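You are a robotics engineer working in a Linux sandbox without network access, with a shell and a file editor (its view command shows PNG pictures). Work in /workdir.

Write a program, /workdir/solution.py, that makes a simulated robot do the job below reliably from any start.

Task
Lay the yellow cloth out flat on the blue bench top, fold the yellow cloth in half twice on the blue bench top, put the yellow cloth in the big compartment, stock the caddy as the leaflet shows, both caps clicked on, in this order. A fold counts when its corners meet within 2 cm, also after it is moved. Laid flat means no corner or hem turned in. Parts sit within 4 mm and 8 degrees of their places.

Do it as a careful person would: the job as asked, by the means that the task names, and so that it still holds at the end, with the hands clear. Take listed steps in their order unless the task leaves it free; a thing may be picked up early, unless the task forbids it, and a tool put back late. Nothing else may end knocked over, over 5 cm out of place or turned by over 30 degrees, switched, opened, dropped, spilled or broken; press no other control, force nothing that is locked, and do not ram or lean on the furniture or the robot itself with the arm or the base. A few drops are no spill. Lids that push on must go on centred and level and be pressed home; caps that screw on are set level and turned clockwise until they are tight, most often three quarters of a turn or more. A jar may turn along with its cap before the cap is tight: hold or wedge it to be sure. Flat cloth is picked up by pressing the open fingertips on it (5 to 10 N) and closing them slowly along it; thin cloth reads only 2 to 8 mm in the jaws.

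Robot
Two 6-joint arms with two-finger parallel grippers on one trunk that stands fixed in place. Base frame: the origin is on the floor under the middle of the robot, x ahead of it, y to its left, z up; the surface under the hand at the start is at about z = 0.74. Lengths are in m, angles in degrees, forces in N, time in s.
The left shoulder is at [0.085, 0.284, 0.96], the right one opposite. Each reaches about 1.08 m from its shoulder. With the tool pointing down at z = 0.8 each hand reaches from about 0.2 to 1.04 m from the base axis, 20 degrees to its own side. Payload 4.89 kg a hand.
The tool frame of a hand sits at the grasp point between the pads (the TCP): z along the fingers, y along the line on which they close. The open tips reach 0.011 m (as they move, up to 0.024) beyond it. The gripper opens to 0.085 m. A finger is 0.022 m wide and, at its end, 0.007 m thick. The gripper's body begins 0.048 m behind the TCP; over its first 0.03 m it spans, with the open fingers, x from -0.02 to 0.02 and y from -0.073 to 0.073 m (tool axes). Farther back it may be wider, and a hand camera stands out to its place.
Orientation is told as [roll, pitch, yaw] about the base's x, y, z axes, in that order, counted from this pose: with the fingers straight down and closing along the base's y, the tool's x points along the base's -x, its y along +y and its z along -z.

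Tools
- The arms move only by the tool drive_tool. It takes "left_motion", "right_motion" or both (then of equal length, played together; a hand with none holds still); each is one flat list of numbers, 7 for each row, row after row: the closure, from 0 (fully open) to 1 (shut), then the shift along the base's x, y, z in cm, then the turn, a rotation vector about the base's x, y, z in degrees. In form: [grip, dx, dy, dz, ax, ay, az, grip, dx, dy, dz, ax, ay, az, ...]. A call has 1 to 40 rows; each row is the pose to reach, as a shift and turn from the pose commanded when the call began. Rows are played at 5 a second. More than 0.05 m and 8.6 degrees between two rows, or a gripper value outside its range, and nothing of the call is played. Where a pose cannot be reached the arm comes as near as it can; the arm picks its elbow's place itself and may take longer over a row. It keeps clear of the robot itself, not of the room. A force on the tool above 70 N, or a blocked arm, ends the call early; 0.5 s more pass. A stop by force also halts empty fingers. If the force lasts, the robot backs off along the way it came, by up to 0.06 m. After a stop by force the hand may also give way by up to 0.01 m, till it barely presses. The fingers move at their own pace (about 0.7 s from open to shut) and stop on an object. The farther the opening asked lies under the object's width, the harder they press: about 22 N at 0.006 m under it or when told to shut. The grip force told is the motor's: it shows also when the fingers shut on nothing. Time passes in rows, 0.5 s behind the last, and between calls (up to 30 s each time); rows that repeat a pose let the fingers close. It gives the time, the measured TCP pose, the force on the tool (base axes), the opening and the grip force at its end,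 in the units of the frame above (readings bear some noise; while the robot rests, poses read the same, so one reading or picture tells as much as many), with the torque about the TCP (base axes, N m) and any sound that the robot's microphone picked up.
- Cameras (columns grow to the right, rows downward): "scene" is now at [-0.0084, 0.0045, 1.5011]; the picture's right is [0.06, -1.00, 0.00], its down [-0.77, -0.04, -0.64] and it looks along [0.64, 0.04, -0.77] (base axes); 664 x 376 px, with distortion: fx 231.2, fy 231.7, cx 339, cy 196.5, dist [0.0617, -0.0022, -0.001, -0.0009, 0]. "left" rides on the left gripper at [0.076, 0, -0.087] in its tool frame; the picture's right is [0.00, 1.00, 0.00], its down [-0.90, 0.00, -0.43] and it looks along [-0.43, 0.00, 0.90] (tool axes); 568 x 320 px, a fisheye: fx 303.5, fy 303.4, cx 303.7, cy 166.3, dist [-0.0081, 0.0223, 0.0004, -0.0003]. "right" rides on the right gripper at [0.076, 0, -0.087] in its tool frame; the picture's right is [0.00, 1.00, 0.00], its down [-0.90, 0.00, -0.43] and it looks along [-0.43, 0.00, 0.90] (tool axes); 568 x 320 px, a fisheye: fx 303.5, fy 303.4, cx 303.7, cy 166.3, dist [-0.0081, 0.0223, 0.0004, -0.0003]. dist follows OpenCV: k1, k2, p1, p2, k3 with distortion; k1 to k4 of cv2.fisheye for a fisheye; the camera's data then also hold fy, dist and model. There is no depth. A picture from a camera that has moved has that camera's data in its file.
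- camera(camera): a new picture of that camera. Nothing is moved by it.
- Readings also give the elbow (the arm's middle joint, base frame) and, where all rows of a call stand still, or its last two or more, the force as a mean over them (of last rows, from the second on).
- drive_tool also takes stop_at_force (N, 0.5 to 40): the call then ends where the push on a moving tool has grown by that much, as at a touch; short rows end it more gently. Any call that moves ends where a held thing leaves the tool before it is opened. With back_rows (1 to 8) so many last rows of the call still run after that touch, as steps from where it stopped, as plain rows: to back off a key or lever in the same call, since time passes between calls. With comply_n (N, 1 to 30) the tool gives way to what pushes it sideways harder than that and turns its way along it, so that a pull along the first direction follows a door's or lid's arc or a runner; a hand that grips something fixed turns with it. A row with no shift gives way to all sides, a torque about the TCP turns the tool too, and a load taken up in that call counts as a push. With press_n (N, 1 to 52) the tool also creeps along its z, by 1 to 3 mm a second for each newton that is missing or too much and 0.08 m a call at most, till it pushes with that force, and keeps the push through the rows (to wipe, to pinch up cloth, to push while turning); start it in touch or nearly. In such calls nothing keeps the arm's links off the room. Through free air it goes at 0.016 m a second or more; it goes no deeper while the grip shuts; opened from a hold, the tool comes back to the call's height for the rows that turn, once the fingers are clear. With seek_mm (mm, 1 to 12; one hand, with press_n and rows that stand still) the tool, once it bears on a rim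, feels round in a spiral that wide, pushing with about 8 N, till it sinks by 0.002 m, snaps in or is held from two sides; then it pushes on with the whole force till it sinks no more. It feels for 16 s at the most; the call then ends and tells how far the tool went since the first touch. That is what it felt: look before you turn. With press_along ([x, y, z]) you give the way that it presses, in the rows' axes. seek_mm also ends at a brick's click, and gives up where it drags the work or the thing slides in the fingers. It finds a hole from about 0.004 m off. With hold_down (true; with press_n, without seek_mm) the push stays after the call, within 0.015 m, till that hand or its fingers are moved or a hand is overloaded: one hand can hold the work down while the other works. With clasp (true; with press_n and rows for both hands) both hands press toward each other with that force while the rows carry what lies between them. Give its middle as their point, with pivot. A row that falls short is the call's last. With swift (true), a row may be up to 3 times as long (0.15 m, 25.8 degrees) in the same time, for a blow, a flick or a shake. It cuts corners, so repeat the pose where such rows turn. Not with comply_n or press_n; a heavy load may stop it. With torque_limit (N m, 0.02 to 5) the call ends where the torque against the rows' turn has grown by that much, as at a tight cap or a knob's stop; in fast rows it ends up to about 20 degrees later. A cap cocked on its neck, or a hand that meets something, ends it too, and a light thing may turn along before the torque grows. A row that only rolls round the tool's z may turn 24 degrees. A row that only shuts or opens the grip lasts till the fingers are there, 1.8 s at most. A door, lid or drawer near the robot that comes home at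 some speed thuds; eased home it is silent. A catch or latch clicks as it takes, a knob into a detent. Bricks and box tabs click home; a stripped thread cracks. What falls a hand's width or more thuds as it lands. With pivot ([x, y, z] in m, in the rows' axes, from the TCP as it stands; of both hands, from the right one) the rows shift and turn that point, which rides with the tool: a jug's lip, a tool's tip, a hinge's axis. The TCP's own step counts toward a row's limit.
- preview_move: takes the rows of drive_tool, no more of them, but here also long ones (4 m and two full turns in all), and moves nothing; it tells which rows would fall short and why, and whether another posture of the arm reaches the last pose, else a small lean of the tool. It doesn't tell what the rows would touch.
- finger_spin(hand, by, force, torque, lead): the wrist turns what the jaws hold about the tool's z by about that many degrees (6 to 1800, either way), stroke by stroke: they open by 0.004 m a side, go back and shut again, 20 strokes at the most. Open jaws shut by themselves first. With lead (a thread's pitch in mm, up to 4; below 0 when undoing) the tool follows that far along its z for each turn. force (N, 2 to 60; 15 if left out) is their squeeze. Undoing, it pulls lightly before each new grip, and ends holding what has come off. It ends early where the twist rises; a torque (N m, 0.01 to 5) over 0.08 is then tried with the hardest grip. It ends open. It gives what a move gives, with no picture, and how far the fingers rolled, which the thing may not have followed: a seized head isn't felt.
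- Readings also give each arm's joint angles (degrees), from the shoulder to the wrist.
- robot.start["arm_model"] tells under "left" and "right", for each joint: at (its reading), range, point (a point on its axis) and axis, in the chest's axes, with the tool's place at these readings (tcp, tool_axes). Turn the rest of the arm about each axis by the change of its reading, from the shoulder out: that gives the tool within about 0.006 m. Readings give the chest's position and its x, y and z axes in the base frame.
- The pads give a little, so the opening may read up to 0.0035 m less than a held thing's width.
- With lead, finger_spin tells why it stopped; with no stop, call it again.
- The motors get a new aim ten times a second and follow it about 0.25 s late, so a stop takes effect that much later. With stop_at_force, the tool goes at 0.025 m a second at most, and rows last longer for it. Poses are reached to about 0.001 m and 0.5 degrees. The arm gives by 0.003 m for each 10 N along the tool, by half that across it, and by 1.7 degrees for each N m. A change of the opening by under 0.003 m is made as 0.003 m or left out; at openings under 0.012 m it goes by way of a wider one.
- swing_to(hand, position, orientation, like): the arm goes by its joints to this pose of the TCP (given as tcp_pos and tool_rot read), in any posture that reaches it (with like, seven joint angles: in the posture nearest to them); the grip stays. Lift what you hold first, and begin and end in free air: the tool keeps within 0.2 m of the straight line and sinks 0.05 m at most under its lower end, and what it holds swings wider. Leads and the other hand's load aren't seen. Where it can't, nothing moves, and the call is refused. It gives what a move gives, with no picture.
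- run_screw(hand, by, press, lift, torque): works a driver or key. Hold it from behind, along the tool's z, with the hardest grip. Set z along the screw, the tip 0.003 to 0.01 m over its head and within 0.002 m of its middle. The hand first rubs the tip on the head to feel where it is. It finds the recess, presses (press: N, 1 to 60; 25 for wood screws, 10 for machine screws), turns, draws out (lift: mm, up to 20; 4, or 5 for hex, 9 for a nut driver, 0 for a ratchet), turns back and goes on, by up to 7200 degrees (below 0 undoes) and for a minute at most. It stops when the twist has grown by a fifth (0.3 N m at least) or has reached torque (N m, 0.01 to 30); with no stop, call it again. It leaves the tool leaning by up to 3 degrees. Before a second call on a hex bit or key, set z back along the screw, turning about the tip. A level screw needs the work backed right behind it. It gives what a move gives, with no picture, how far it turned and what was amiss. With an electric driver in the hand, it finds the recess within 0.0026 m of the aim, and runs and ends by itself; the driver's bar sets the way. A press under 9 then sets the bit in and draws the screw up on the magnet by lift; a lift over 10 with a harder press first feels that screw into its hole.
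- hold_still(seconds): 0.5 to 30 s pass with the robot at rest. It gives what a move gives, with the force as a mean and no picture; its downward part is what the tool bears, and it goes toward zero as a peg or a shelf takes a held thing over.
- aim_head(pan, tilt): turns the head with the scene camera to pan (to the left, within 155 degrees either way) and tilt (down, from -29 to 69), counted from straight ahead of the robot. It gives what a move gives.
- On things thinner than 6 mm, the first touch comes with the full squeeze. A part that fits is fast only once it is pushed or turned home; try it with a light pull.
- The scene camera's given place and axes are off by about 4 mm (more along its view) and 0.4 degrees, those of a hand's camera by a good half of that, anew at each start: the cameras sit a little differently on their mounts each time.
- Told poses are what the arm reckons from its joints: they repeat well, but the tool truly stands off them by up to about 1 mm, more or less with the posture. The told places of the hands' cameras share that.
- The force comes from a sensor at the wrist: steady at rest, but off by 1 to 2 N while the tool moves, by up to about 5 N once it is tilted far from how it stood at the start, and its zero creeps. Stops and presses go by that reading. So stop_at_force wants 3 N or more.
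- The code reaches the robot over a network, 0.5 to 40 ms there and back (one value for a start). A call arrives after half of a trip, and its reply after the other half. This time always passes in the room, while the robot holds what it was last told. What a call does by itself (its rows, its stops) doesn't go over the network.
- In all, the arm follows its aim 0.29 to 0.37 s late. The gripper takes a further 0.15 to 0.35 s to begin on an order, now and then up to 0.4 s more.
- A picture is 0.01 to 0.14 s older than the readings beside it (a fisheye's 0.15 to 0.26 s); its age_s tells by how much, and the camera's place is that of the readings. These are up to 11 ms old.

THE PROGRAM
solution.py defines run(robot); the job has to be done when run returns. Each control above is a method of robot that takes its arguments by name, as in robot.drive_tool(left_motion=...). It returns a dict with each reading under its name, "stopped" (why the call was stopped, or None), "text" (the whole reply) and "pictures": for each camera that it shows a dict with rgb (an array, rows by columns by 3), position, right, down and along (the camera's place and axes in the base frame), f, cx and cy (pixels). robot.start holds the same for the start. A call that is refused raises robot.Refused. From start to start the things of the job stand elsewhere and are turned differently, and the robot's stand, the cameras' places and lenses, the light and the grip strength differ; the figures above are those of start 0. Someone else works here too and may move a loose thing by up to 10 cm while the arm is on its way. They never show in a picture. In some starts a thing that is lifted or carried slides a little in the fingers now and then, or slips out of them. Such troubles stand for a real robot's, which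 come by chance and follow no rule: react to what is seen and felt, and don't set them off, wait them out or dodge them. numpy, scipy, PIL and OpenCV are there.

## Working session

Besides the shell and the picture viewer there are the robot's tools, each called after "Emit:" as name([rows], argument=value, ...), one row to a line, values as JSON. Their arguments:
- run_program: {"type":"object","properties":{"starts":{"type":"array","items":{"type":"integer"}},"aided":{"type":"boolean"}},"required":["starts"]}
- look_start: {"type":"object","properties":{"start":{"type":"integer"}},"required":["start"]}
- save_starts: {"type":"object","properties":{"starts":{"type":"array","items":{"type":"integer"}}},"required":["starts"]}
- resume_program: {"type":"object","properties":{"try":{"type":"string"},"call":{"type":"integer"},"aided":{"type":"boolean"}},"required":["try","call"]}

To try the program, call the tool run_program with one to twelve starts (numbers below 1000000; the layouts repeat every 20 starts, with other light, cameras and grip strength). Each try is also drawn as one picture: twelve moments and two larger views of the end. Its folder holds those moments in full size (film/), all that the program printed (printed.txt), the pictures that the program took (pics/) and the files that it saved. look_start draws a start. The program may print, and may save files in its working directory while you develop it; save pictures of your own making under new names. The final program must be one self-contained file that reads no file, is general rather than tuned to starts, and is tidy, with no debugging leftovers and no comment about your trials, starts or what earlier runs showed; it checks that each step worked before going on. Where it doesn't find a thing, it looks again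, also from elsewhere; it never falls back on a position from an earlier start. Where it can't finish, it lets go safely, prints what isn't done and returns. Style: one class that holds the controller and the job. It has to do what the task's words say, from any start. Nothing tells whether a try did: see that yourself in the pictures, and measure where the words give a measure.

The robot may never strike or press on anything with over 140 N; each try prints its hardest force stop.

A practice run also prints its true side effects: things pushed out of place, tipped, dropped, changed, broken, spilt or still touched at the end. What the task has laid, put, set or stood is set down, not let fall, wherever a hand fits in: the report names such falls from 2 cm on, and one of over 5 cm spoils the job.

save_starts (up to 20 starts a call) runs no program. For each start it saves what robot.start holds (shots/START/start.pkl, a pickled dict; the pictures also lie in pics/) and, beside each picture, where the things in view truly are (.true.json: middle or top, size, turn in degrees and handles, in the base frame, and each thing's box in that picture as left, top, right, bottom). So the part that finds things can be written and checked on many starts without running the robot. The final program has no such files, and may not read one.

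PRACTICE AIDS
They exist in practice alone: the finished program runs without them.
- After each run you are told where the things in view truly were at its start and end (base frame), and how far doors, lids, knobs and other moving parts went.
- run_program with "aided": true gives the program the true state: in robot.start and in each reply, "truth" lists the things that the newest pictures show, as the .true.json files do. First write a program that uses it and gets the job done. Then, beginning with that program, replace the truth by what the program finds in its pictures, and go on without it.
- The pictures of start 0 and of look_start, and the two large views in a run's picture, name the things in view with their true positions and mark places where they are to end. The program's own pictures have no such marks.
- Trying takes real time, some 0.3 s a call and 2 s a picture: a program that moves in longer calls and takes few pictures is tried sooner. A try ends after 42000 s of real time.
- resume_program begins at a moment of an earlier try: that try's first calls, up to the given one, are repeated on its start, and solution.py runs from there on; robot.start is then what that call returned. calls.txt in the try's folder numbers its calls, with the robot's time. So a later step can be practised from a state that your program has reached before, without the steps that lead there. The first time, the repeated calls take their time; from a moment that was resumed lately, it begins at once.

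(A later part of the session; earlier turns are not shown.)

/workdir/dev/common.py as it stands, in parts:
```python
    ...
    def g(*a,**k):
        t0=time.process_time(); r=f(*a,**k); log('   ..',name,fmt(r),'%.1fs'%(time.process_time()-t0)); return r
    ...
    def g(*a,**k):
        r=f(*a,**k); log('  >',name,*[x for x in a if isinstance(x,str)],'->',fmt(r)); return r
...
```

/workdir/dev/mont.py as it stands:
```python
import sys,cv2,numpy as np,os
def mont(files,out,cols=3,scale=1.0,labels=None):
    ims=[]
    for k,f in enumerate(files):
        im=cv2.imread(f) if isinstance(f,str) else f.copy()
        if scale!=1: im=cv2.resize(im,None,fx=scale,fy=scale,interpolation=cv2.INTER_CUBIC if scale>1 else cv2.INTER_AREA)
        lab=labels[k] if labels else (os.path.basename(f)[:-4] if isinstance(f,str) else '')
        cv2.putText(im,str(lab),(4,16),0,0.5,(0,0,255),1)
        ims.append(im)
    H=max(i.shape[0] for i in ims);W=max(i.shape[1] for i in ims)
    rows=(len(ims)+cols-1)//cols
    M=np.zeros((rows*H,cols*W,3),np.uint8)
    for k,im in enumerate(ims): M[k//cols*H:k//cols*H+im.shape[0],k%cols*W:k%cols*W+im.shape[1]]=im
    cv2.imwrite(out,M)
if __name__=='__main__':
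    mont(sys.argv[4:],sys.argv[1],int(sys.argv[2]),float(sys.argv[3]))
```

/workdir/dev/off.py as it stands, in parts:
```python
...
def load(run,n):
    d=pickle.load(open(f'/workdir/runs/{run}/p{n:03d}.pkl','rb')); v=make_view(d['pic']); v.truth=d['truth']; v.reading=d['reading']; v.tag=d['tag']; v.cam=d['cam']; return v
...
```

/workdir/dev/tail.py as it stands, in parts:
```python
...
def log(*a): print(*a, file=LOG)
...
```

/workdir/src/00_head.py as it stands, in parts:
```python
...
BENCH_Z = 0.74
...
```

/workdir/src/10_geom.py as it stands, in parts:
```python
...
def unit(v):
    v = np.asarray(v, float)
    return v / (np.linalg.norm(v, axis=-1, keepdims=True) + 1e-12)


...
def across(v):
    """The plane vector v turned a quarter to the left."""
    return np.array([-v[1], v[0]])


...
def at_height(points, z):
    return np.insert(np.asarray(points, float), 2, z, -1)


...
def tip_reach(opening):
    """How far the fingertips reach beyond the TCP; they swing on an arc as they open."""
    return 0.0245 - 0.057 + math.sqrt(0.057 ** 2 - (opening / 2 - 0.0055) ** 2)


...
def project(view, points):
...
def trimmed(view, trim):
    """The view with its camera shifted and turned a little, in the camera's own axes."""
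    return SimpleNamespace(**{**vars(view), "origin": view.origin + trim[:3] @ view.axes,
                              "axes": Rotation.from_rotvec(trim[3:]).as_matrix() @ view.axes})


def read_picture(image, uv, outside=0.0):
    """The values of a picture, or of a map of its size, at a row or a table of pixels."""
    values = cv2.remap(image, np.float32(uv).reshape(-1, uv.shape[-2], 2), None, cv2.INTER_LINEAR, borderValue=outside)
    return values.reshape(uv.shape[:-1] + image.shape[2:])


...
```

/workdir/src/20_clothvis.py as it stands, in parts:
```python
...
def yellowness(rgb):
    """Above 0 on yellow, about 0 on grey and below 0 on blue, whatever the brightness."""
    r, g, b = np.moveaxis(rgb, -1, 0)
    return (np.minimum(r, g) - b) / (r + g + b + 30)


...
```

```bash
cd /workdir && cat dev/off.py dev/x27.py && cat > dev/e14.py <<'EOF'
exec(open('/workdir/dev/off.py').read())
import re
for d in sorted(glob.glob(f'/workdir/runs/{sys.argv[1]}_*')):
    run=os.path.basename(d); L=open(d+'/log.txt').read().split('\n')
    ns=[int(l.split()[0][1:]) for l in L if 'camera left pinch<stow' in l]
    fits=[[np.array(x.split(),float) for x in re.findall(r'\[([^\]]*)\]',l)] for l in L if '.. fit_caddy' in l]
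    for n in ns:
        v=load(run,n); r=v.reading; v2=trimmed(v,fits[1][1]/1000)
        pos=np.array(r['left_tcp_pos']); rot=Rotation.from_euler('xyz',r['left_tool_rot'],degrees=True); g=r['left_finger_gap']
        pin=pos+rot.apply([0,-g/2,-tip_reach(g)]); out=unit(rot.apply([0,1,0])[:2]); o=[]
        for z in (0.001,0.003):
          for a in (-.02,-.01,0,.01):
            s=np.arange(0.002,0.03,0.0002); P=at_height(pin[:2]+s[:,None]*out+a*across(out),BENCH_Z+z)
            y=yellowness(read_picture(v2.rgb,project(v2,P[None]))[0])
            k=np.flatnonzero(y>0.1); o.append(s[k.max()]*1000 if len(k) else -1)
        res=[l for l in L if l.startswith(f'#{n+1} ')][0]
        print(run[9:],n,'pin z %.1f'%(1000*(pin[2]-.74)),np.round(o,1),re.search(r' g[\d.]+/\d+',res)[0])
EOF
python3 dev/e14.py 048
```

```text
import sys,glob,pickle,os,importlib.util,numpy as np,cv2
sys.path.insert(0,'/workdir/dev')
from mont import mont
src=''.join(open(f).read() for f in sorted(glob.glob('/workdir/src/*.py')))
exec(compile(src,'src','exec'))
def load(run,n):
    d=pickle.load(open(f'/workdir/runs/{run}/p{n:03d}.pkl','rb')); v=make_view(d['pic']); v.truth=d['truth']; v.reading=d['reading']; v.tag=d['tag']; v.cam=d['cam']; return v
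def nums(run): return [int(os.path.basename(f)[1:-4]) for f in sorted(glob.glob(f'/workdir/runs/{run}/p[0-9]*.pkl'))]
def bgr(a): return np.ascontiguousarray(np.clip(a,0,255).astype(np.uint8)[...,::-1])
def f3(v,n=3): return '['+' '.join(f'{x:.{n}f}' for x in np.ravel(v))+']'
TN={'tube cap':'swab tube cap'}
def true_pose(v,name):
    t=v.truth.get(TN.get(name,name))
    if t is None or t['tilt']>5: return None
    return xyz(t['centre'],t['foot_top_z'][0]),UP
RUNS18=sorted(os.path.basename(d) for d in glob.glob('/workdir/runs/018_*'))
SPOTS=np.array([(0.1,0.03),(0.1,0.0),(0.1,0.06),(0.1,-0.025),(0.06,-0.035),(0.14,-0.035),(0.06,0.028),(0.14,0.028)])
_W={}
def prep(run,n):
    if run not in _W:
        V=[load(run,k) for k in ((2,4,6,8) if run<'019' else [n for n in nums(run)[:14] if 'calibrate' in load(run,n).tag and load(run,n).cam=='left'])]
        f,trim,_=fit_caddy(V,spot_caddy(V[1],(0.62,0.15),0.3),list(HOLES),0.008,True)
        _W[run]=(f,trim,np.median([[np.median(read_picture(v.rgb[...,k],project(trimmed(v,trim),np.insert(placed(f,SPOTS),2,INSERT_TOP,1)))) for k in range(3)] for v in V],0))
    f,trim,white=_W[run]; v=trimmed(load(run,n),trim); r=v.reading
    v.pos,v.rot,v.gap=np.array(r['left_tcp_pos']),Rotation.from_euler('xyz',r['left_tool_rot'],degrees=True),r['left_finger_gap']
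    v.valid=np.float32(~finger_shadow(v,v.pos,v.rot,v.gap))
    return study(v,white)
def pv(j,p,stations):
    return p.r.preview_move(**{h+'_motion':j.motion(h,[(.5,*s[h][:2]) for s in stations]) for h in stations[0]})['text'][:130].replace('would fall short','').replace('the arm would meet','')
def exp(j, p):
    p.show=False; restore(j,'040_start%d'%START); watch(j,p); watch2(j,p)
    p.truth['blue bench top']=pickle.load(open('/workdir/runs/040_start%d/p002.pkl'%START,'rb'))['truth']['blue bench top']
    j.cloth_at=j.zone,CLOTH+.03; j.bench_edge=p.truth['blue bench top']['top'][0]-.3993; c=j.survey_cloth()
    for e in (.28,.275,.27): R=[scoop_pose(t,SCOOP_OPENING) for t in scoop_path(np.array([e-SCOOP_TRACK,-.15]))]; log('RES pv',e,pv(j,p,[{'right':r} for r in R]))
    dr=j.drive
    def drive(rows,**k):
        if 'press_n' in k and list(rows)==['left']: j.look('left'); log('RES before',cs(p),tips(j)); r=dr(rows,**k); j.look('left'); return r
        return dr(rows,**k)
    j.drive=drive
    for step,ok in ((j.fold_once,is_halved),(j.fold_again,is_quartered),(j.stow,j.is_stowed)):
        step(c); c=j.survey_cloth(); log('RES',ok(c),cs(p),mx(p))
        if not ok(c): break
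100 134 pin z 6.7 [10.  10.8 12.  13.2 10.4 11.2 12.2 13.4]  g4.0/39
102 162 pin z 7.4 [15.6 16.  16.4 16.6 16.  16.2 16.8 16.8]  g3.2/4
102 182 pin z 6.8 [16.4 16.  16.4 17.  17.  16.6 16.6 17.4]  g2.1/16
103 263 pin z 7.3 [15.4 15.6 15.8 16.  15.8 15.8 16.2 16.4]  g2.4/8
93 179 pin z 6.7 [12.8 13.2 13.8 14.  13.2 13.6 14.  14.4]  g4.3/21
95 154 pin z 7.1 [17.2 17.4 17.8 17.8 17.6 17.8 18.  18. ]  g4.4/5
97 146 pin z 6.9 [13.4 14.2 15.  15.6 14.  14.4 15.4 16. ]  g4.3/14
98 209 pin z 7.4 [16.4 16.8 17.2 16.8 16.6 17.  17.4 17.2]  g0.8/3
98 229 pin z 7.5 [18.4 18.8 18.8 19.  18.6 19.  19.  19.4]  g6.3/3
99 118 pin z 6.4 [ 9.2 10.  10.6 11.4  9.8 10.4 11.  11.8]  g4.3/28
```

```bash
cd /workdir && python3 dev/sm.py 048 warn | cut -c1-900; grep -h "choose_zone ->" runs/048_*/log.txt; grep -E "fold_once" runs/048_start92/log.txt | cut -c1-330 | tail -n 9
```

```text
92 #136 lay_down<fold_once left OUTright OUT, approached as far as the arm can: row 6 (row 6: the; #137 lay_down<fold_once  stopped in row 1 (left hand): the arm was blocked (arm near; #137 lay_down<fold_once left OUTright OUT, approached as far as the arm can: row 1 (row 1: the; #138 lay_down<fold_once  stopped in row 1 (left hand): the arm was blocked (arm near; #138 lay_down<fold_once left OUTright OUT, approached as far as the arm can: row 1 (row 1: the
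93 #43 pinch<lay_flat ARM 39 N; #44 pinch<lay_flat  stopped in row 3 (left hand): the arm was blocked (hand on ; #44 pinch<lay_flat left OUT, approached as far as the arm can: row 2 (row 2: the arm woul; #170 open_and_leave<leave left OUT, approached as far as the arm can: row 3 (row 3: joint 3 at i
94 
95 #145 open_and_leave<leave left OUT, approached as far as the arm can: row 4 (row 4: joint 3 at i; #159 stow<work_on  stopped in row 11 (left hand): the held thing left the tool
96 
97 #194 pick_up<stock left OUT, approached as far as the arm can: row 23 (row 23: the arm wo; #197 draw_back<pick_up left OUT, approached as far as the arm can: row 1 (row 1: the arm woul; #201 pick_up<stock left OUT, approached as far as the arm can: row 2 (row 2: the arm woul; #203 pick_up<stock left OUT, approached as far as the arm can: row 1 (row 1: the arm woul; #205 pick_up<stock left OUT, approached as far as the arm can: row 1 (row 1: the arm woul; #206 pick_up<stock left OUT, approached as far as the arm can: row 2 (row 2: the arm woul; #213 pick_up<stock left OUT, approached as far as the arm can: row 2 (row 2: the arm woul; #215 pick_up<stock left OUT, approached as far as the arm can: row 2 (row 2: the arm woul; #222 pick_up<stock left OUT, approached as far as the arm can: row 2 (row 2: the arm woul; #224 pick_up<stock left OUT, approached as far as the arm can: row 1 (row 
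98 #200 open_and_leave<leave left OUT, approached as far as the arm can: row 4 (row 4: joint 3 at i; #211 pinch<stow  stopped in row 3 (left hand): the held thing left the tool;; #216 pinch<stow  stopped in row 3 (left hand): the held thing left the tool;
99 
100 
101 #122 lay_down<fold_once left OUT, approached as far as the arm can: row 5 (row 5: the arm woul; #123 lay_down<fold_once left OUTright OUT, approached as far as the arm can: row 1 (row 1: the; #124 lay_down<fold_once left OUTright OUT, approached as far as the arm can: row 1 (row 1: the
102 #153 open_and_leave<leave left OUT, approached as far as the arm can: row 6 (row 6: joint 3 at i; #164 pinch<stow  stopped in row 3 (left hand): the held thing left the tool;; #169 pinch<stow  stopped in row 3 (left hand): the held thing left the tool;
103 
  > choose_zone -> [0.576 -0.162] edge 0.380
  > choose_zone -> [0.508 -0.310] edge 0.280
  > choose_zone -> [0.628 -0.210] edge 0.430
  > choose_zone -> [0.496 -0.214] edge 0.280
  > choose_zone -> [0.588 -0.362] edge 0.330
  > choose_zone -> [0.580 -0.210] edge 0.380
  > choose_zone -> [0.580 -0.314] edge 0.379
  > choose_zone -> [0.628 -0.262] edge 0.429
  > choose_zone -> [0.528 -0.142] edge 0.330
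  > choose_zone -> [0.484 -0.214] edge 0.280
  > choose_zone -> [0.564 -0.210] edge 0.380
  > choose_zone -> [0.524 -0.162] edge 0.330
#133 t296.1 pinch<fold_once L[0.5575 -0.2192 0.7658][-0 -0 -90] F[-0.9 0.9 6.9] T[0.05 0.02 0.01] g2.8/5 R[0.5567 -0.4815 0.7661][0 -0 -90] F[0.6 0.5 4.1] T[-0.05 0.08 0.01] g2.4/12 
#134 t297.3 pinch<fold_once L[0.5572 -0.2192 0.7870][-0 0 -90] F[0.0 0.1 0.4] T[-0.03 0.01 -0.01] g2.8/6 R[0.5570 -0.4815 0.7885][-0 0 -90] F[-0.3 0.4 -0.5] T[-0.02 -0.07 0.01] g2.4/13 
#135 t300.5 swing_cloth<fold_once L[0.4268 -0.2456 0.9411][0 0 -80] F[0.7 -0.7 0.1] T[0.09 0.09 -0.01] g2.8/6 R[0.4731 -0.5034 0.9395][-0 0 -80] F[0.5 0.4 -0.7] T[-0.03 0.08 0.01] g2.4/12 
#136 t302.3 lay_down<fold_once L[0.2739 -0.2732 0.9413][-8 0 -80] F[-0.1 -0.6 -0.2] T[0.07 -0.01 -0.02] g2.8/5 R[0.3162 -0.5309 0.9408][-9 -0 -80] F[0.8 0.5 -0.4] T[-0.06 0.10 0.02] g2.4/12  left hand out of reach, approached as far as the arm can: row 6 (row 6: the arm would meet the other arm; short by 0.021 m and 1.0 degrees)
#137 t302.9 lay_down<fold_once L[0.2744 -0.2732 0.9411][-9 0 -80] F[-0.2 -0.2 -0.3] T[0.02 -0.04 -0.02] g2.8/5 R[0.3164 -0.5310 0.9406][-9 -0 -80] F[0.7 0.7 -0.6] T[-0.10 0.11 0.02] g2.4/12 STOP stopped in row 1 (left hand): the arm was blocked (arm near the other arm); the commanded  left hand out of reach, approached as far as
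#138 t303.5 lay_down<fold_once L[0.2744 -0.2732 0.9411][-8 0 -80] F[-0.2 -0.3 -0.5] T[0.02 -0.02 -0.01] g2.8/5 R[0.3165 -0.5311 0.9406][-9 -0 -80] F[0.9 0.6 -0.6] T[-0.09 0.13 0.01] g2.4/12 STOP stopped in row 1 (left hand): the arm was blocked (arm near the other arm); the commanded  left hand out of reach, approached as far as
#139 t306.3 let_go<fold_once L[0.5706 -0.2320 0.9415][-9 0 -80] F[0.3 -0.3 0.7] T[0.04 0.04 -0.03] g2.8/5 R[0.6129 -0.4899 0.9411][-9 -0 -80] F[0.4 0.4 -0.4] T[-0.04 0.05 0.02] g2.4/12  stops so far: 2
#140 t308.1 let_go<fold_once L[0.5707 -0.2324 0.7797][-9 0 -80] F[-0.5 -0.3 0.9] T[0.03 -0.06 -0.01] g2.8/6 R[0.6125 -0.4906 0.7794][-9 -0 -80] F[0.9 0.6 0.8] T[-0.04 0.13 0.04] g2.4/13  stops so far: 2
  > fold_once -> None
```

```bash
cd /workdir && sed -n '/^#190 /,/^#226 /p' runs/048_start97/log.txt | sed -E 's/ T\[[^]]*\]//g; s/left hand out of reach, approached as far as the arm can/OUT/' | cut -c1-210; python3 - <<'EOF'
import pickle,glob
d=pickle.load(open(sorted(glob.glob('/workdir/runs/048_start97/p0*.pkl'))[12],'rb'))
for k,t in d['truth'].items(): print(k,t.get('centre'),t.get('top'),t.get('tilt'))
EOF
```

```text
#190 t431.2 view_from<find_parts L[0.3841 0.2887 0.9805][0 0 0] F[0.3 -0.3 0.9] g85.1/0 
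#191 camera left view_from<find_parts
#192 t433.8 view_from<find_parts L[0.3487 0.4198 0.9797][0 0 0] F[0.1 0.1 0.5] g85.1/0 
#193 camera left view_from<find_parts
  > find_parts -> True
#194 t442.3 pick_up<stock L[0.4782 0.3646 0.9102][-0 49 150] F[-1.4 0.8 -0.3] g56.4/0  OUT: row 23 (row 23: the arm would meet the robot's body; short by 0.033 m and 3.0 degrees)
#195 t443.2 draw_back<pick_up L[0.4728 0.3830 0.9299][-0 50 150] F[-1.1 1.1 -1.3] g56.4/0 
#196 t444.1 draw_back<pick_up L[0.4721 0.3837 0.9126][-0 49 150] F[-1.3 0.5 -0.6] g56.4/0 
#197 t444.9 draw_back<pick_up L[0.4710 0.3865 0.9127][-0 49 150] F[-1.5 1.0 -0.7] g56.4/0  OUT: row 1 (row 1: the arm would meet the robot's body; short by 0.035 m and 0.0 degrees)
#198 t445.8 draw_back<pick_up R[0.4244 -0.5800 1.0692][-0 0 -0] F[0.0 -0.3 -0.1] g85.1/0 
#199 t446.6 draw_back<pick_up R[0.4244 -0.5803 1.0492][-0 0 -0] F[0.0 -0.3 0.9] g85.1/0 
#200 t448.1 draw_back<pick_up R[0.4568 -0.4334 1.0493][-0 0 -0] F[-0.5 -0.2 0.1] g85.1/0 
#201 t449.1 pick_up<stock L[0.4710 0.3866 0.9127][-0 49 150] F[-1.3 0.9 -1.2] g56.4/0  OUT: row 2 (row 2: the arm would meet the robot's body; short by 0.008 m and 1.0 degrees)
#202 camera left measure<pick_up
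#203 t450.2 pick_up<stock L[0.4710 0.3866 0.9127][-0 49 150] F[-1.3 1.0 -0.8] g56.4/0  OUT: row 1 (row 1: the arm would meet the robot's body; short by 0.005 m and 0.0 degrees)
#204 camera left measure<pick_up
#205 t451.2 pick_up<stock L[0.4710 0.3866 0.9127][-0 49 150] F[-1.5 0.7 -1.0] g56.4/0  OUT: row 1 (row 1: the arm would meet the robot's body; short by 0.018 m and 0.0 degrees)
#206 t452.3 pick_up<stock L[0.4710 0.3866 0.9127][-0 49 150] F[-1.2 1.3 -0.5] g56.4/0  OUT: row 2 (row 2: the arm would meet the robot's body; short by 0.009 m and 1.0 degrees)
#207 t453.3 draw_back<pick_up L[0.4645 0.4052 0.9325][-0 49 150] F[-1.2 1.1 -0.8] g56.4/0 
#208 t454.1 draw_back<pick_up L[0.4647 0.4056 0.9122][-0 49 150] F[-1.3 1.4 -0.6] g56.4/0 
#209 t455.0 draw_back<pick_up L[0.4606 0.4204 0.9121][-0 49 150] F[-1.2 0.8 -0.7] g56.4/0 
#210 t455.8 draw_back<pick_up R[0.4613 -0.4146 1.0696][-0 0 -0] F[-0.2 -0.2 0.0] g85.1/0 
#211 t456.7 draw_back<pick_up R[0.4612 -0.4147 1.0495][-0 0 -0] F[-0.2 -0.2 0.7] g85.1/0 
#212 t457.6 draw_back<pick_up R[0.4602 -0.4199 1.0497][-0 0 -0] F[-0.3 -0.2 0.2] g85.1/0 
#213 t458.6 pick_up<stock L[0.4626 0.4126 0.9119][-0 49 151] F[-1.7 1.1 -1.0] g56.4/0  OUT: row 2 (row 2: the arm would meet the robot's body; short by 0.013 m and 1.0 degrees)
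#214 camera left measure<pick_up
#215 t459.9 pick_up<stock L[0.4627 0.4127 0.9121][-0 49 151] F[-1.6 1.0 -0.9] g56.4/0  OUT: row 2 (row 2: the arm would meet the robot's body; short by 0.013 m and 1.0 degrees)
#216 t460.8 draw_back<pick_up L[0.4560 0.4316 0.9323][-0 50 151] F[-1.9 0.9 -0.9] g56.4/0 
#217 t461.6 draw_back<pick_up L[0.4560 0.4318 0.9120][-0 49 151] F[-1.1 1.1 0.1] g56.4/0 
#218 t462.5 draw_back<pick_up L[0.4604 0.4204 0.9123][-0 49 151] F[-1.9 1.2 -0.8] g56.4/0 
#219 t463.3 draw_back<pick_up R[0.4577 -0.4298 1.0691][-0 -0 -0] F[0.2 0.0 -0.6] g85.1/0 
#220 t464.2 draw_back<pick_up R[0.4578 -0.4302 1.0492][-0 0 -0] F[-0.3 -0.2 0.2] g85.1/0 
#221 t465.1 draw_back<pick_up R[0.4599 -0.4200 1.0490][-0 0 -0] F[-0.2 -0.2 0.3] g85.1/0 
#222 t466.1 pick_up<stock L[0.4601 0.4180 0.9122][-0 49 151] F[-1.1 0.6 -0.5] g56.4/0  OUT: row 2 (row 2: the arm would meet the robot's body; short by 0.014 m and 1.0 degrees)
#223 camera left measure<pick_up
#224 t467.2 pick_up<stock L[0.4602 0.4181 0.9122][-0 49 151] F[-1.5 0.9 -0.7] g56.4/0  OUT: row 1 (row 1: the arm would meet the robot's body; short by 0.005 m and 0.0 degrees)
#225 camera left measure<pick_up
#226 t468.3 pick_up<stock L[0.4602 0.4181 0.9122][-0 49 151] F[-1.7 1.0 -0.5] g56.4/0  OUT: row 1 (row 1: the arm would meet the robot's body; short by 0.016 m and 0.0 degrees)
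yellow cloth [0.445, -0.169, 0.76] None None
blue bench top None [0.68, 0.27, 0.74] None
big compartment None [0.568, 0.163, 0.748] None
cleaning caddy [0.57, 0.222, 0.756] None 0
spray bottle [0.304, 0.215, 0.79] None 0
dust puffer [0.366, 0.289, 0.8] None 0
gel pot [0.368, 0.054, 0.766] None 0
key brush [0.336, 0.392, 0.781] None 0
swab tube [0.368, 0.148, 0.783] None 0
spray cap [0.368, 0.35, 0.756] None 0
swab tube cap [0.427, 0.15, 0.748] None 0
caddy leaflet [0.8, 0.25, 0.873] None 0
stock tray [0.368, 0.2, 0.746] None 0
```

```bash
cd /workdir && cat > dev/th.py <<'EOF'
# th.py RUN_startN name : history of a thing's true place
import pickle,glob,sys,numpy as np
last=None
for f in sorted(glob.glob(f'/workdir/runs/{sys.argv[1]}/p[0-9]*.pkl')):
    d=pickle.load(open(f,'rb')); t=d['truth'].get(sys.argv[2])
    if t is None: continue
    k=(t['centre'],t.get('tilt'))
    if last is None or np.abs(np.array(k[0])-last[0]).max()>0.003: print(f[-8:-4],d['tag'],k); last=k
EOF
python3 dev/th.py 048_start97 "dust puffer"; sed -n '/^#168 /,/^#189 /p' runs/048_start97/log.txt | sed -E 's/ T\[[^]]*\]//g; s/left hand out of reach, approached as far as the arm can/OUT/' | cut -c1-200
```

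```text
p002 search_cloth<get_ready ([0.366, 0.289, 0.8], 0)
p178 take_aim<stock ([0.574, 0.301, 0.926], 1)
p185 measure<in_place ([0.481, 0.362, 0.798], 60)
p337 take_aim<stock ([0.423, 0.338, 0.93], 25)
p348 view_from<find_caddy ([0.424, 0.363, 0.767], 112)
#168 camera left view_from<find_parts
#169 t387.6 view_from<find_parts L[0.3487 0.4188 0.9803][0 -0 0] F[-0.4 -0.2 0.6] g85.1/0 
#170 camera left view_from<find_parts
  > find_parts -> True
#171 t395.0 pick_up<stock L[0.3695 0.2886 0.8959][0 28 -0] F[0.5 0.4 1.5] g56.1/0 
#172 camera left measure<pick_up
#173 t399.8 pick_up<stock L[0.3693 0.2880 0.8012][0 28 -0] F[-0.3 0.4 1.8] g56.1/0 
#174 camera left measure<pick_up
#175 t402.1 pick_up<stock L[0.3698 0.2880 0.8020][0 28 -0] F[-0.6 0.7 6.0] g39.3/7 
#176 t403.5 pick_up<stock L[0.3702 0.2880 0.8221][0 28 -0] F[0.7 0.7 0.6] g39.3/6 
  > pick_up dust puffer -> [23.2 -0.3 -53.3 -467.9 3.1 883.8]
#177 t406.4 carry_over<stock L[0.5773 0.2985 0.9282][1 28 -40] F[-0.7 1.0 0.1] g39.3/7 
  > carry_over dust puffer -> True
#178 camera left take_aim<stock
   .. fit_caddy [0.5706 0.2205 87.8677][0.0 -0.0 -0.0 -0.0 0.0 -0.0]0.61 0.1s
   .. fit_caddy [0.5707 0.2206 87.8886][0.0 -0.0 -0.0 -0.0 0.0 -0.0]0.61 0.1s
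  > take_aim dust puffer -> [25.6 -2.6 -57.7 -467.9 3.1 883.8]
#179 t410.0 lower_in<stock L[0.5210 0.3502 0.8382][1 28 -40] F[0.1 0.5 0.5] g39.3/6 
#180 t411.8 lower_in<stock L[0.5210 0.3504 0.8275][1 28 -40] F[-1.0 0.1 0.2] g39.3/7 STOP stopped in row 6 (left hand): the force on the tool changed by as much as was asked; the c stopped in row 6 (l
#181 t412.9 lower_in<stock L[0.5214 0.3504 0.8261][1 28 -40] F[-0.7 0.8 -0.6] g39.3/6 STOP stopped in row 3 (left hand): the force on the tool changed by as much as was asked; the c stopped in row 3 (
#182 t419.5 press<lower_in L[0.5207 0.3489 0.8185][-0 29 -40] F[-1.3 0.6 0.3] g39.3/7 STOP stopped in row 5 (left hand): it sank and bears again, or is held from two sides; the comm the left tool went
  > lower_in dust puffer -> True
#183 t420.8 release<stock L[0.5212 0.3490 0.8187][-0 29 -40] F[-0.9 0.1 0.6] g56.4/0 
#184 t422.8 release<stock L[0.5213 0.3489 0.9168][-0 28 -40] F[-0.4 0.7 0.4] g56.4/0 
#185 camera left measure<in_place
  > in_place dust puffer -> False
#186 t426.0 view_from<find_parts L[0.3648 0.0388 0.9806][0 0 0] F[-0.3 0.8 0.5] g85.1/0 
#187 camera left view_from<find_parts
#188 t428.6 view_from<find_parts L[0.3393 0.1700 0.9804][0 0 0] F[0.1 -0.6 0.6] g85.1/0 
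#189 camera left view_from<find_parts
```

```bash
cd /workdir && cat > dev/e15.py <<'EOF'
import glob,re,sys,numpy as np,collections
R=collections.defaultdict(list)
for d in sorted(sum((glob.glob(f'/workdir/runs/{r}_*') for r in sys.argv[1:]),[])):
    L=open(d+'/log.txt').read().split('\n'); cur=None
    for l in L:
        if m:=re.match(r'  > pick_up (.*) -> \[(.*)\]',l): cur=dict(name=m[1],h=np.array(m[2].split(),float),z=[],s=d.split('start')[1],seek='',a=None); R[m[1]].append(cur)
        elif cur is None: continue
        elif m:=re.match(r'  > take_aim (.*) -> \[(.*)\]',l): cur['a']=np.array(m[2].split(),float)
        elif m:=re.match(r'#\d+ t\S+ (lower_in|press<lower_in)\S* L\[\S+ \S+ (\S+)\].* g([\d.]+/\d+)',l):
            if 'STOP' in l or 'press' in m[1]: cur['z'].append(float(m[2])); cur['seek']+='S' if 'press' in m[1] else ''
            cur['g']=m[3]
        elif m:=re.match(r'  > in_place .* -> (\w+)',l): cur['ok']=m[1][0]
for n,rs in R.items():
    print(n)
    o=[]
    for c in rs:
        if c['a'] is None: o.append(c['s']+' noaim'); continue
        ax=c['h'][3:]/1000; d=c['a'][:3]-c['h'][:3]; home=748-c['h'][:3]@ax+{'spray cap':81,'tube cap':71}.get(n,0)
        o.append(f"{c['s']} y{c['h'][1]:.1f}>{c['a'][1]:.1f} dz{d@ax:.1f} h{[round(z*1000-home) for z in c['z']]}{c['seek']} {c.get('g','').split('/')[-1]}N {c.get('ok','-')}")
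    print('   '+'; '.join(o).replace(', ',','))
EOF
python3 dev/e15.py 028 040 048
```

```text
dust puffer
   77 y-0.6>-1.8 dz-4.7 h[] 10N T; 83 y-0.3>-0.4 dz-7.0 h[] 10N T; 84 y-0.2>-0.2 dz-0.1 h[0] 9N T; 87 y-0.1>-1.2 dz0.1 h[21,-1]S 11N T; 100 y0.3>0.7 dz-3.8 h[] 13N T; 102 y-1.1>0.5 dz-1.7 h[] 14N T; 103 y-0.1>-0.3 dz-5.0 h[] 12N T; 93 y-0.3>0.6 dz3.0 h[0] 11N T; 97 y-0.3>-2.6 dz-5.0 h[22,20,13]S 7N F; 97 y0.7>0.7 dz0.0 h[16,15,10]S 10N -; 98 y0.2>-0.7 dz-3.2 h[] 8N T; 99 y0.4>-0.7 dz0.9 h[0] 13N T
spray bottle
   77 y0.2>-0.7 dz1.2 h[0] 14N T; 83 y-0.6>0.3 dz-0.8 h[0] 11N T; 84 y-0.3>1.5 dz5.4 h[0] 13N T; 87 y0.4>0.4 dz1.6 h[21,1]S 16N T; 100 y-0.8>-0.8 dz2.6 h[0] 25N T; 102 y-0.7>-0.1 dz-1.7 h[] 18N T; 103 y0.2>-0.7 dz-1.7 h[0] 15N T; 93 y0.1>0.3 dz-1.3 h[0] 12N T; 97 y0.1>-0.5 dz-0.4 h[0] 10N T; 98 y0.0>-1.1 dz-3.5 h[24] 8N T; 99 y0.7>1.4 dz3.8 h[23,3] 16N T
spray cap
   77 y0.6>-1.0 dz-0.6 h[0] 20N T; 83 y0.2>1.5 dz-0.1 h[0] 17N T; 84 y-0.7>0.4 dz-1.2 h[1] 18N T; 87 y-0.0>-0.9 dz2.4 h[-2] 17N T; 100 y0.4>0.2 dz-0.6 h[0] 30N T; 102 y-0.7>0.4 dz0.6 h[0] 24N T; 103 y-0.2>0.1 dz-1.6 h[0] 26N T; 93 y0.4>0.7 dz-0.3 h[0] 20N T; 97 y0.5>-1.3 dz-1.9 h[0] 20N T; 98 y0.3>1.6 dz-0.1 h[0] 22N T; 99 y-0.9>1.4 dz0.0 h[0] 24N T
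swab tube
   77 y0.9>-0.6 dz-1.2 h[0] 17N T; 83 y0.4>0.9 dz-0.6 h[0] 17N T; 84 y0.2>1.4 dz-1.0 h[21,0]S 18N F; 87 y0.1>-0.5 dz-1.4 h[0] 18N T; 100 y-0.2>0.0 dz-1.3 h[] 23N T; 102 y0.5>0.2 dz-1.4 h[0] 20N T; 103 y-0.1>0.2 dz-1.2 h[0] 16N T; 93 y0.2>-0.6 dz-0.5 h[0] 20N T; 97 y0.0>-0.8 dz-1.7 h[0] 20N T; 98 y-0.3>0.3 dz-1.1 h[] 21N T; 99 y-0.0>0.3 dz-0.9 h[0] 23N T
key brush
   77 y0.2>-0.1 dz-0.9 h[0] 25N T; 83 y0.2>-0.1 dz-1.1 h[0] 18N T; 84 y-0.5>0.8 dz0.0 h[0] 22N T; 87 y-0.1>-1.0 dz-0.7 h[0] 29N T; 100 y0.3>-0.1 dz-0.1 h[0] 38N T; 102 y-0.6>0.9 dz1.0 h[2] 24N T; 103 y-0.5>0.5 dz-0.5 h[0] 26N T; 93 y-0.5>0.2 dz0.0 h[0] 20N T; 97 y-0.2>-1.1 dz-1.5 h[0] 20N T; 98 y-0.2>0.2 dz-2.0 h[1] 22N T; 99 y-0.5>1.2 dz0.7 h[0] 27N T
tube cap
   77 y-0.3>-1.4 dz-0.6 h[7,0] 20N T; 83 y-0.1>-0.3 dz1.8 h[0] 18N T; 87 y0.1>-0.5 dz-1.1 h[0] 23N T; 100 y0.1>0.1 dz-0.8 h[8,0] 34N T; 102 y0.1>0.1 dz0.8 h[0] 22N T; 103 y0.1>-0.5 dz-0.0 h[0] 26N T; 93 y0.3>-0.5 dz-0.8 h[0] 21N T; 97 y-0.3>-1.3 dz-0.1 h[0] 21N T; 98 y-0.2>0.8 dz0.1 h[0] 21N T; 99 y-0.1>1.0 dz-0.1 h[0] 27N T
gel pot
   77 y0.9>-0.4 dz-1.1 h[0] 16N T; 83 y-0.4>0.8 dz-1.2 h[0] 18N T; 84 y-0.5>1.1 dz0.0 h[0] 18N T; 87 y0.0>-0.5 dz-0.4 h[0] 17N T; 100 y-0.1>0.7 dz-0.6 h[0] 30N T; 102 y-0.3>-0.0 dz-1.6 h[] 24N T; 103 y0.7>0.8 dz-0.5 h[0] 20N T; 93 y0.5>-0.5 dz0.7 h[0] 21N T; 97 y-0.3>-1.1 dz-1.8 h[0] 20N T; 98 y-0.3>-0.1 dz0.3 h[0] 21N T; 99 y0.4>0.3 dz-0.9 h[0] 23N T
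```

```bash
cd /workdir && cat src/30_parts.py src/25_caddyvis.py
```

```text
# ---------------------------------------------------------------- seeing round parts

def radius_at(part, heights):
    return np.interp(heights, part.heights, part.radii, left=0, right=0)


def middle_of(part, pose):
    return pose[0] + part.height / 2 * pose[1]


def mantle(part, pose, heights, count):
    """Rings of points round a part, with their outward directions. A pose is (foot, axis)."""
    foot, axis = pose
    first = unit(np.cross(axis, [0.6, 0.8, 0.0] if abs(axis[2]) > 0.7 else UP))
    angles = np.linspace(0, 2 * np.pi, count, endpoint=False)[:, None]
    out = np.broadcast_to(np.cos(angles) * first + np.sin(angles) * np.cross(axis, first), (len(heights), count, 3))
    return foot + heights[:, None, None] * axis + radius_at(part, heights)[:, None, None] * out, out


def slope_at(part, heights):
    return (radius_at(part, heights + 1e-5) - radius_at(part, heights - 1e-5)) / 2e-5


def hidden(part, pose, points, eye):
    """Which points lie behind the part as seen from the eye."""
    distance = np.linalg.norm(eye - points, axis=-1, keepdims=True)
    nearest = np.maximum(((middle_of(part, pose) - points) * (eye - points)).sum(-1, keepdims=True)
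                         / distance - 0.06, 0)
    probes = points + (nearest + np.arange(0.001, 0.125, 0.002)[:, None, None]) * (eye - points) / distance - pose[0]
    along = probes @ pose[1]
    aside = np.sqrt(np.maximum((probes ** 2).sum(-1) - along ** 2, 0))
    return (aside < radius_at(part, along) - 0.0004).any(0)


def part_edges(part, pose, eye):
    """The lines that a part draws in a picture: points on them and their directions."""
    foot, axis = pose
    rings, out = mantle(part, pose, part.heights, round(2600 * part.radii.max()))
    slopes = np.r_[1e6, np.diff(part.radii) / np.diff(part.heights), -1e6][:, None, None]
    below, above = (((out - s * axis) * (eye - rings)).sum(-1) > 0 for s in (slopes[:-1], slopes[1:]))
    drawn = (below != above) | np.isin(part.heights, part.rims)[:, None]
    points, directions = [rings[drawn]], [np.cross(axis, out)[drawn]]
    heights = np.arange(0.00125, part.height, 0.0025)
    radii, slopes, centres = radius_at(part, heights), slope_at(part, heights), foot + heights[:, None] * axis
    rise = (eye - centres) @ axis
    toward = eye - centres - rise[:, None] * axis
    cosines = (radii + slopes * rise) / np.linalg.norm(toward, axis=1)
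    sines, grazed = np.sqrt(np.maximum(1 - cosines ** 2, 0)), np.abs(cosines) < 1
    for side in (1, -1):
        out = cosines[:, None] * unit(toward) + side * sines[:, None] * np.cross(axis, unit(toward))
        points.append((centres + radii[:, None] * out)[grazed])
        directions.append((axis + slopes[:, None] * out)[grazed])
    points, directions = np.vstack(points), unit(np.vstack(directions))
    seen = ~hidden(part, pose, points, eye)
    return points[seen], directions[seen]


def part_faces(part, pose, eye):
    """Points of a part that face the eye: where they are, their colours' names and the areas that they show."""
    foot, axis = pose
    heights = np.arange(0.002, part.height, 0.004)
    rings, out = mantle(part, pose, heights, 12)
    areas = 0.004 * np.pi / 6 * radius_at(part, heights)[:, None, None] * (out - slope_at(part, heights)[:, None, None] * axis)
    points, areas, heights = rings.reshape(-1, 3), areas.reshape(-1, 3), np.repeat(heights, 12)
    for end, outward in ((part.height, axis), (0.0, -axis)):
        middle, rim = foot + end * axis, mantle(part, pose, np.array([end]), 8)[0][0]
        points = np.vstack([points, middle + 0.4 * (rim - middle), middle + 0.75 * (rim - middle)])
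        areas = np.vstack([areas, np.tile(outward * np.pi * radius_at(part, end) ** 2 / 16, (16, 1))])
        heights = np.r_[heights, np.full(16, end)]
    shown = (areas * unit(eye - points)).sum(1)
    seen = (shown > 0.25 * np.linalg.norm(areas, axis=1)) & ~hidden(part, pose, points, eye)
    bands = np.searchsorted([top for top, _ in part.bands], 1000 * heights[seen] - 0.01)
    return points[seen], np.array([colour for _, colour in part.bands])[bands], shown[seen]


def study(view, white):
    """Add to a view its colour gradients and a map for each colour; white is how its camera shows the insert."""
    rgb = cv2.GaussianBlur(view.rgb * np.float32(180 / white), (0, 0), 0.8)
    level = np.log(rgb + 12)
    tones = np.dstack([level[..., 0] - level[..., 1], level[..., 2] - level[..., 1], level.max(-1)])
    view.colours = {}
    for name, (mean, spread) in COLOURS.items():
        likeness = np.exp(-0.5 * (((tones - np.float32(mean)) / np.float32(spread)) ** 2).sum(-1))
        view.colours[name] = likeness - cv2.blur(likeness, (121, 121))
    layers = np.dstack([np.sqrt(rgb) / 4, 1.5 * tones[..., :2]])
    gy, gx = np.gradient(layers, axis=(0, 1))
    view.edges = np.dstack([(a * b).sum(-1) for a, b in ((gx, gx), (gx, gy), (gy, gy))] + [view.valid])
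    return view


def likeness(views, part, pose, shifts, floor=0.0):
    """How well the pictures show what a part has above a floor, for some shifts of its pose: from 0 to about 1."""
    total, weight = np.zeros(len(shifts)), np.zeros(len(shifts))
    for view in views:
        points, directions = part_edges(part, pose, view.origin)
        points, directions = points[points[:, 2] > floor], directions[points[:, 2] > floor]
        y, x = unit(project(view, points + 0.001 * directions) - project(view, points)).T
        xx, xy, yy, valid = np.moveaxis(read_picture(view.edges, project(view, points + shifts[:, None])), -1, 0)
        contrast = np.sqrt(np.maximum(x * x * xx - 2 * x * y * xy + y * y * yy, 0))
        edges = contrast / (contrast + 0.1) * (2 * contrast ** 2 / (xx + yy + 1e-5) - 1)
        points, colours, areas = part_faces(part, pose, view.origin)
        uv = project(view, points + shifts[:, None])
        faces = np.zeros(uv.shape[:-1])
        for colour in set(colours):
            faces[:, colours == colour] = read_picture(view.colours[colour], uv[:, colours == colour])
        shown = read_picture(view.valid, uv) * (points[:, 2] > floor) * areas / areas.sum()
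        share = valid.mean(1)
        total += 0.7 * (edges * valid).mean(1) + 0.5 * share * (faces * shown).sum(1) / (shown.sum(1) + 0.1)
        weight += share
    return total / np.maximum(weight, min(0.6 * len(views), 1.5))


def settle(views, part, pose, reach, directions=((1, 0, 0), (0, 1, 0)), floor=0.0):
    """Shift a pose within a reach to where the pictures show the part best; gives the pose and its likeness."""
    foot, axis = pose
    while True:
        count = max(3, math.ceil(reach / 0.0016))
        steps = np.linspace(-reach, reach, 2 * count + 1)
        shifts = np.array(list(itertools.product(steps, repeat=len(directions)))) @ np.array(directions, float)
        scores = likeness(views, part, (foot, axis), shifts, floor)
        foot, reach = foot + shifts[np.argmax(scores)], 1.2 * reach / count
        if reach < 0.0002:
            return (foot, axis), float(scores.max())


def colour_peaks(views, colour, grid, z, radius, count):
    """The places on a level plane at which the pictures agree best on a spot of a colour."""
    points = at_height(grid.xy, z)
    total, seen = np.zeros(grid.shape), np.zeros(grid.shape)
    for view in views:
        uv = project(view, points)
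        valid = read_picture(view.valid, uv)
        total, seen = total + valid * read_picture(view.colours[colour], uv), seen + valid
    size = 0.7 * radius / grid.step
    xx, xy, yy = (-size ** 2 * ndimage.gaussian_filter(total / (seen + 0.5), size, order) for order in ((2, 0), (1, 1), (0, 2)))
    spot = (xx + yy) / 2 - 0.8 * np.hypot((xx - yy) / 2, xy)
    peaks = (spot == ndimage.maximum_filter(spot, round(0.025 / grid.step))) & (spot > 0.02)
    return grid.xy[peaks][np.argsort(-spot[peaks])[:count]]


def lying_pose(part, mark, yaw, floor):
    """The pose of a part that lies with its top toward a direction and its most telling spot over a place."""
    rise = math.atan(max(0.0, ((part.radii - part.radii[0]) / np.maximum(part.heights, 0.02)).max()))
    axis = xyz(way(yaw) * math.cos(rise), math.sin(rise))
    return xyz(mark - part.mark * axis[:2], floor + part.radii[0] * math.cos(rise)), axis


def settle_lying(views, part, mark, floor):
    """The best pose of a part that lies near a place, and its likeness."""
    yaw = 0.0
    for turns, along, aside in ((range(0, 360, 15), np.arange(-part.mark, part.height - part.mark + 0.004, 0.004), np.arange(-0.006, 0.007, 0.003)),
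                                (np.arange(-12, 13, 2), np.arange(-0.004, 0.005, 0.002), np.arange(-0.006, 0.007, 0.001))):
        fits = []
        for turn in turns:
            shifts = placed(np.r_[0, 0, yaw + turn], list(itertools.product(-along, aside)))
            scores = likeness(views, part, lying_pose(part, mark, yaw + turn, floor), at_height(shifts, 0))
            fits.append((scores.max(), yaw + turn, *(mark + shifts[np.argmax(scores)])))
        _, yaw, *mark = max(fits)
    return settle(views, part, lying_pose(part, mark, yaw, floor), 0.002)


# ---------------------------------------------------------------- seeing the caddy

def insert_pattern(u, w):
    """The insert from above, light on dark, and where that pattern reaches."""
    outside = np.maximum(np.abs(u) - INSERT_HALF[0], np.abs(w) - INSERT_HALF[1])
    light = outside < 0
    for x, y, radius in HOLES.values():
        light &= np.hypot(u + INSERT_AT[0] - x, w - y) > radius
    return light, outside < 0.007


def best_match(image, grid, pattern, half, yaws):
    """The frame (x, y, yaw) at which a pattern fits a map best, and how well."""
    cells = round(half / grid.step)
    offsets = grid.step * (np.moveaxis(np.indices((2 * cells + 1,) * 2), 0, -1) - cells)
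    image, best = np.pad(image, cells, "edge").astype(np.float32), (-1.0, None)
    for yaw in yaws:
        values, mask = (a.astype(np.float32) for a in pattern(offsets @ way(yaw), offsets @ way(yaw + 90)))
        values = mask * (values - values[mask > 0].mean())
        total, squares = (cv2.matchTemplate(a, mask, cv2.TM_CCORR) for a in (image, image ** 2))
        spread = np.maximum(squares - total ** 2 / mask.sum(), 0) + 0.01 * mask.sum()
        fit = cv2.matchTemplate(image, values, cv2.TM_CCORR) / np.sqrt(spread * (values ** 2).sum())
        cell = np.unravel_index(np.argmax(fit), fit.shape)
        if fit[cell] > best[0]:
            best = float(fit[cell]), np.r_[grid.xy[cell], yaw]
    return best


def spot_caddy(view, centre, half):
    """The caddy's frame, roughly, if its insert shows within so far of a place."""
    grid = make_grid(centre, half, 0.003)
    light = np.log(from_above(view, grid, INSERT_TOP).min(-1) + 25)
    fit, frame = best_match(light, grid, insert_pattern, 0.12, range(-180, 180, 4))
    return np.r_[placed(frame, np.negative(INSERT_AT)), frame[2]] if fit > 0.55 else None


def insert_colour(view, frame):
    """The colour in which a picture shows the bare middle line of the insert."""
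    uv = project(view, at_height(placed(frame, [(0.1, w) for w in np.arange(-0.03, 0.08, 0.005)]), INSERT_TOP))
    return np.median(read_picture(view.rgb, uv), 0)


def tray_pattern(u, w):
    outside = np.maximum(np.abs(u) - TRAY_HALF[0], np.abs(w) - TRAY_HALF[1])
    return outside > 0, np.abs(outside) < 0.014


def spot_tray(views, centre):
    """The tray's frame, from where the bench's blue ends in several pictures."""
    frame = np.r_[centre, 0]
    for half, step, turns in ((0.42, 0.004, range(0, 180, 3)), (0.2, 0.001, np.arange(-2, 2.1, 0.5))):
        grid = make_grid(frame[:2], half, step)
        points = at_height(grid.xy, TRAY_RIM - 0.002)
        seen = [read_picture(view.valid, project(view, points)) for view in views]
        blue = sum(share * is_bench(from_above(view, grid, TRAY_RIM - 0.002)) for view, share in zip(views, seen))
        fit, frame = best_match((blue + 0.05) / (sum(seen) + 0.1), grid, tray_pattern, 0.2, frame[2] + np.array(turns))
    return frame if fit > 0.5 else None


def hole_rims(frame, names):
    """Points round the named holes, and the same a millimetre farther out."""
    ring = np.array([way(angle) for angle in range(0, 360, 10)])
    holes = np.array([HOLES[name] for name in names])[:, None]
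    return [at_height(placed(frame, holes[..., :2] + (holes[..., 2:] + more) * ring).reshape(-1, 2), INSERT_TOP)
            for more in (0.0, 0.001)]


def find_rims(view, frame, names, reach):
    """Where the holes' rims show within reach of their due places: which points, their pixels and normals."""
    rim, outer = (project(view, points) for points in hole_rims(frame, names))
    normals = unit(outer - rim)
    steps = np.linspace(-1, 1, 41) * (reach * np.median(np.linalg.norm(outer - rim, axis=1)) / 0.001 + 2)
    grey = cv2.GaussianBlur(view.rgb.mean(-1), (0, 0), 0.7)
    lines = rim[:, None] + steps[:, None] * normals[:, None]
    inner, beyond = (read_picture(grey, lines + side * 0.7 * normals[:, None], np.nan) for side in (-1, 1))
    rise = np.nan_to_num(beyond - inner)
    peak = np.clip(rise.argmax(1), 1, len(steps) - 2)
    before, top, after = (rise[np.arange(len(rise)), peak + k] for k in (-1, 0, 1))
    shift = steps[peak] + (steps[1] - steps[0]) * (before - after) / np.minimum(2 * (before - 2 * top + after), -1e-6)
    found = (top > 0.12 * beyond[:, -1]) & (top >= np.maximum(before, after)) & (read_picture(view.valid, rim) > 0.5)
    return found, (rim + shift[:, None] * normals)[found], normals[found]


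def fit_caddy(views, frame, names, reach, calibrate=False):
    """The caddy's frame from the rims of its empty holes, the camera's trim and the share of the rims that fit."""
    start = np.r_[frame, np.zeros(6), 0.35]
    spread = np.r_[0.02, 0.02, 6.0, np.r_[[0.002] * 3, [0.004] * 3] * (1.0 if calibrate else 1e-3), 0.15]

    def misses(scaled):
        values = start + scaled * spread
        rims = hole_rims(values[:3], names)[0]
        return np.concatenate([((project(trimmed(view, values[3:9]), rims[found]) - uv) * normals).sum(1)
                               - values[9]
                               for view, (found, uv, normals) in zip(views, seen)] + [scaled])

    scaled = np.zeros(10)
    for reach in (reach, reach / 2, 0.001, 0.001):
        values = start + scaled * spread
        seen = [find_rims(trimmed(view, values[3:9]), values[:3], names, reach) for view in views]
        scaled = optimize.least_squares(misses, scaled, loss="soft_l1", f_scale=0.5).x
    values = start + scaled * spread
    return values[:3], values[3:9], (np.abs(misses(scaled)[:-10]) < 1).sum() / (36 * len(names) * len(views))
```

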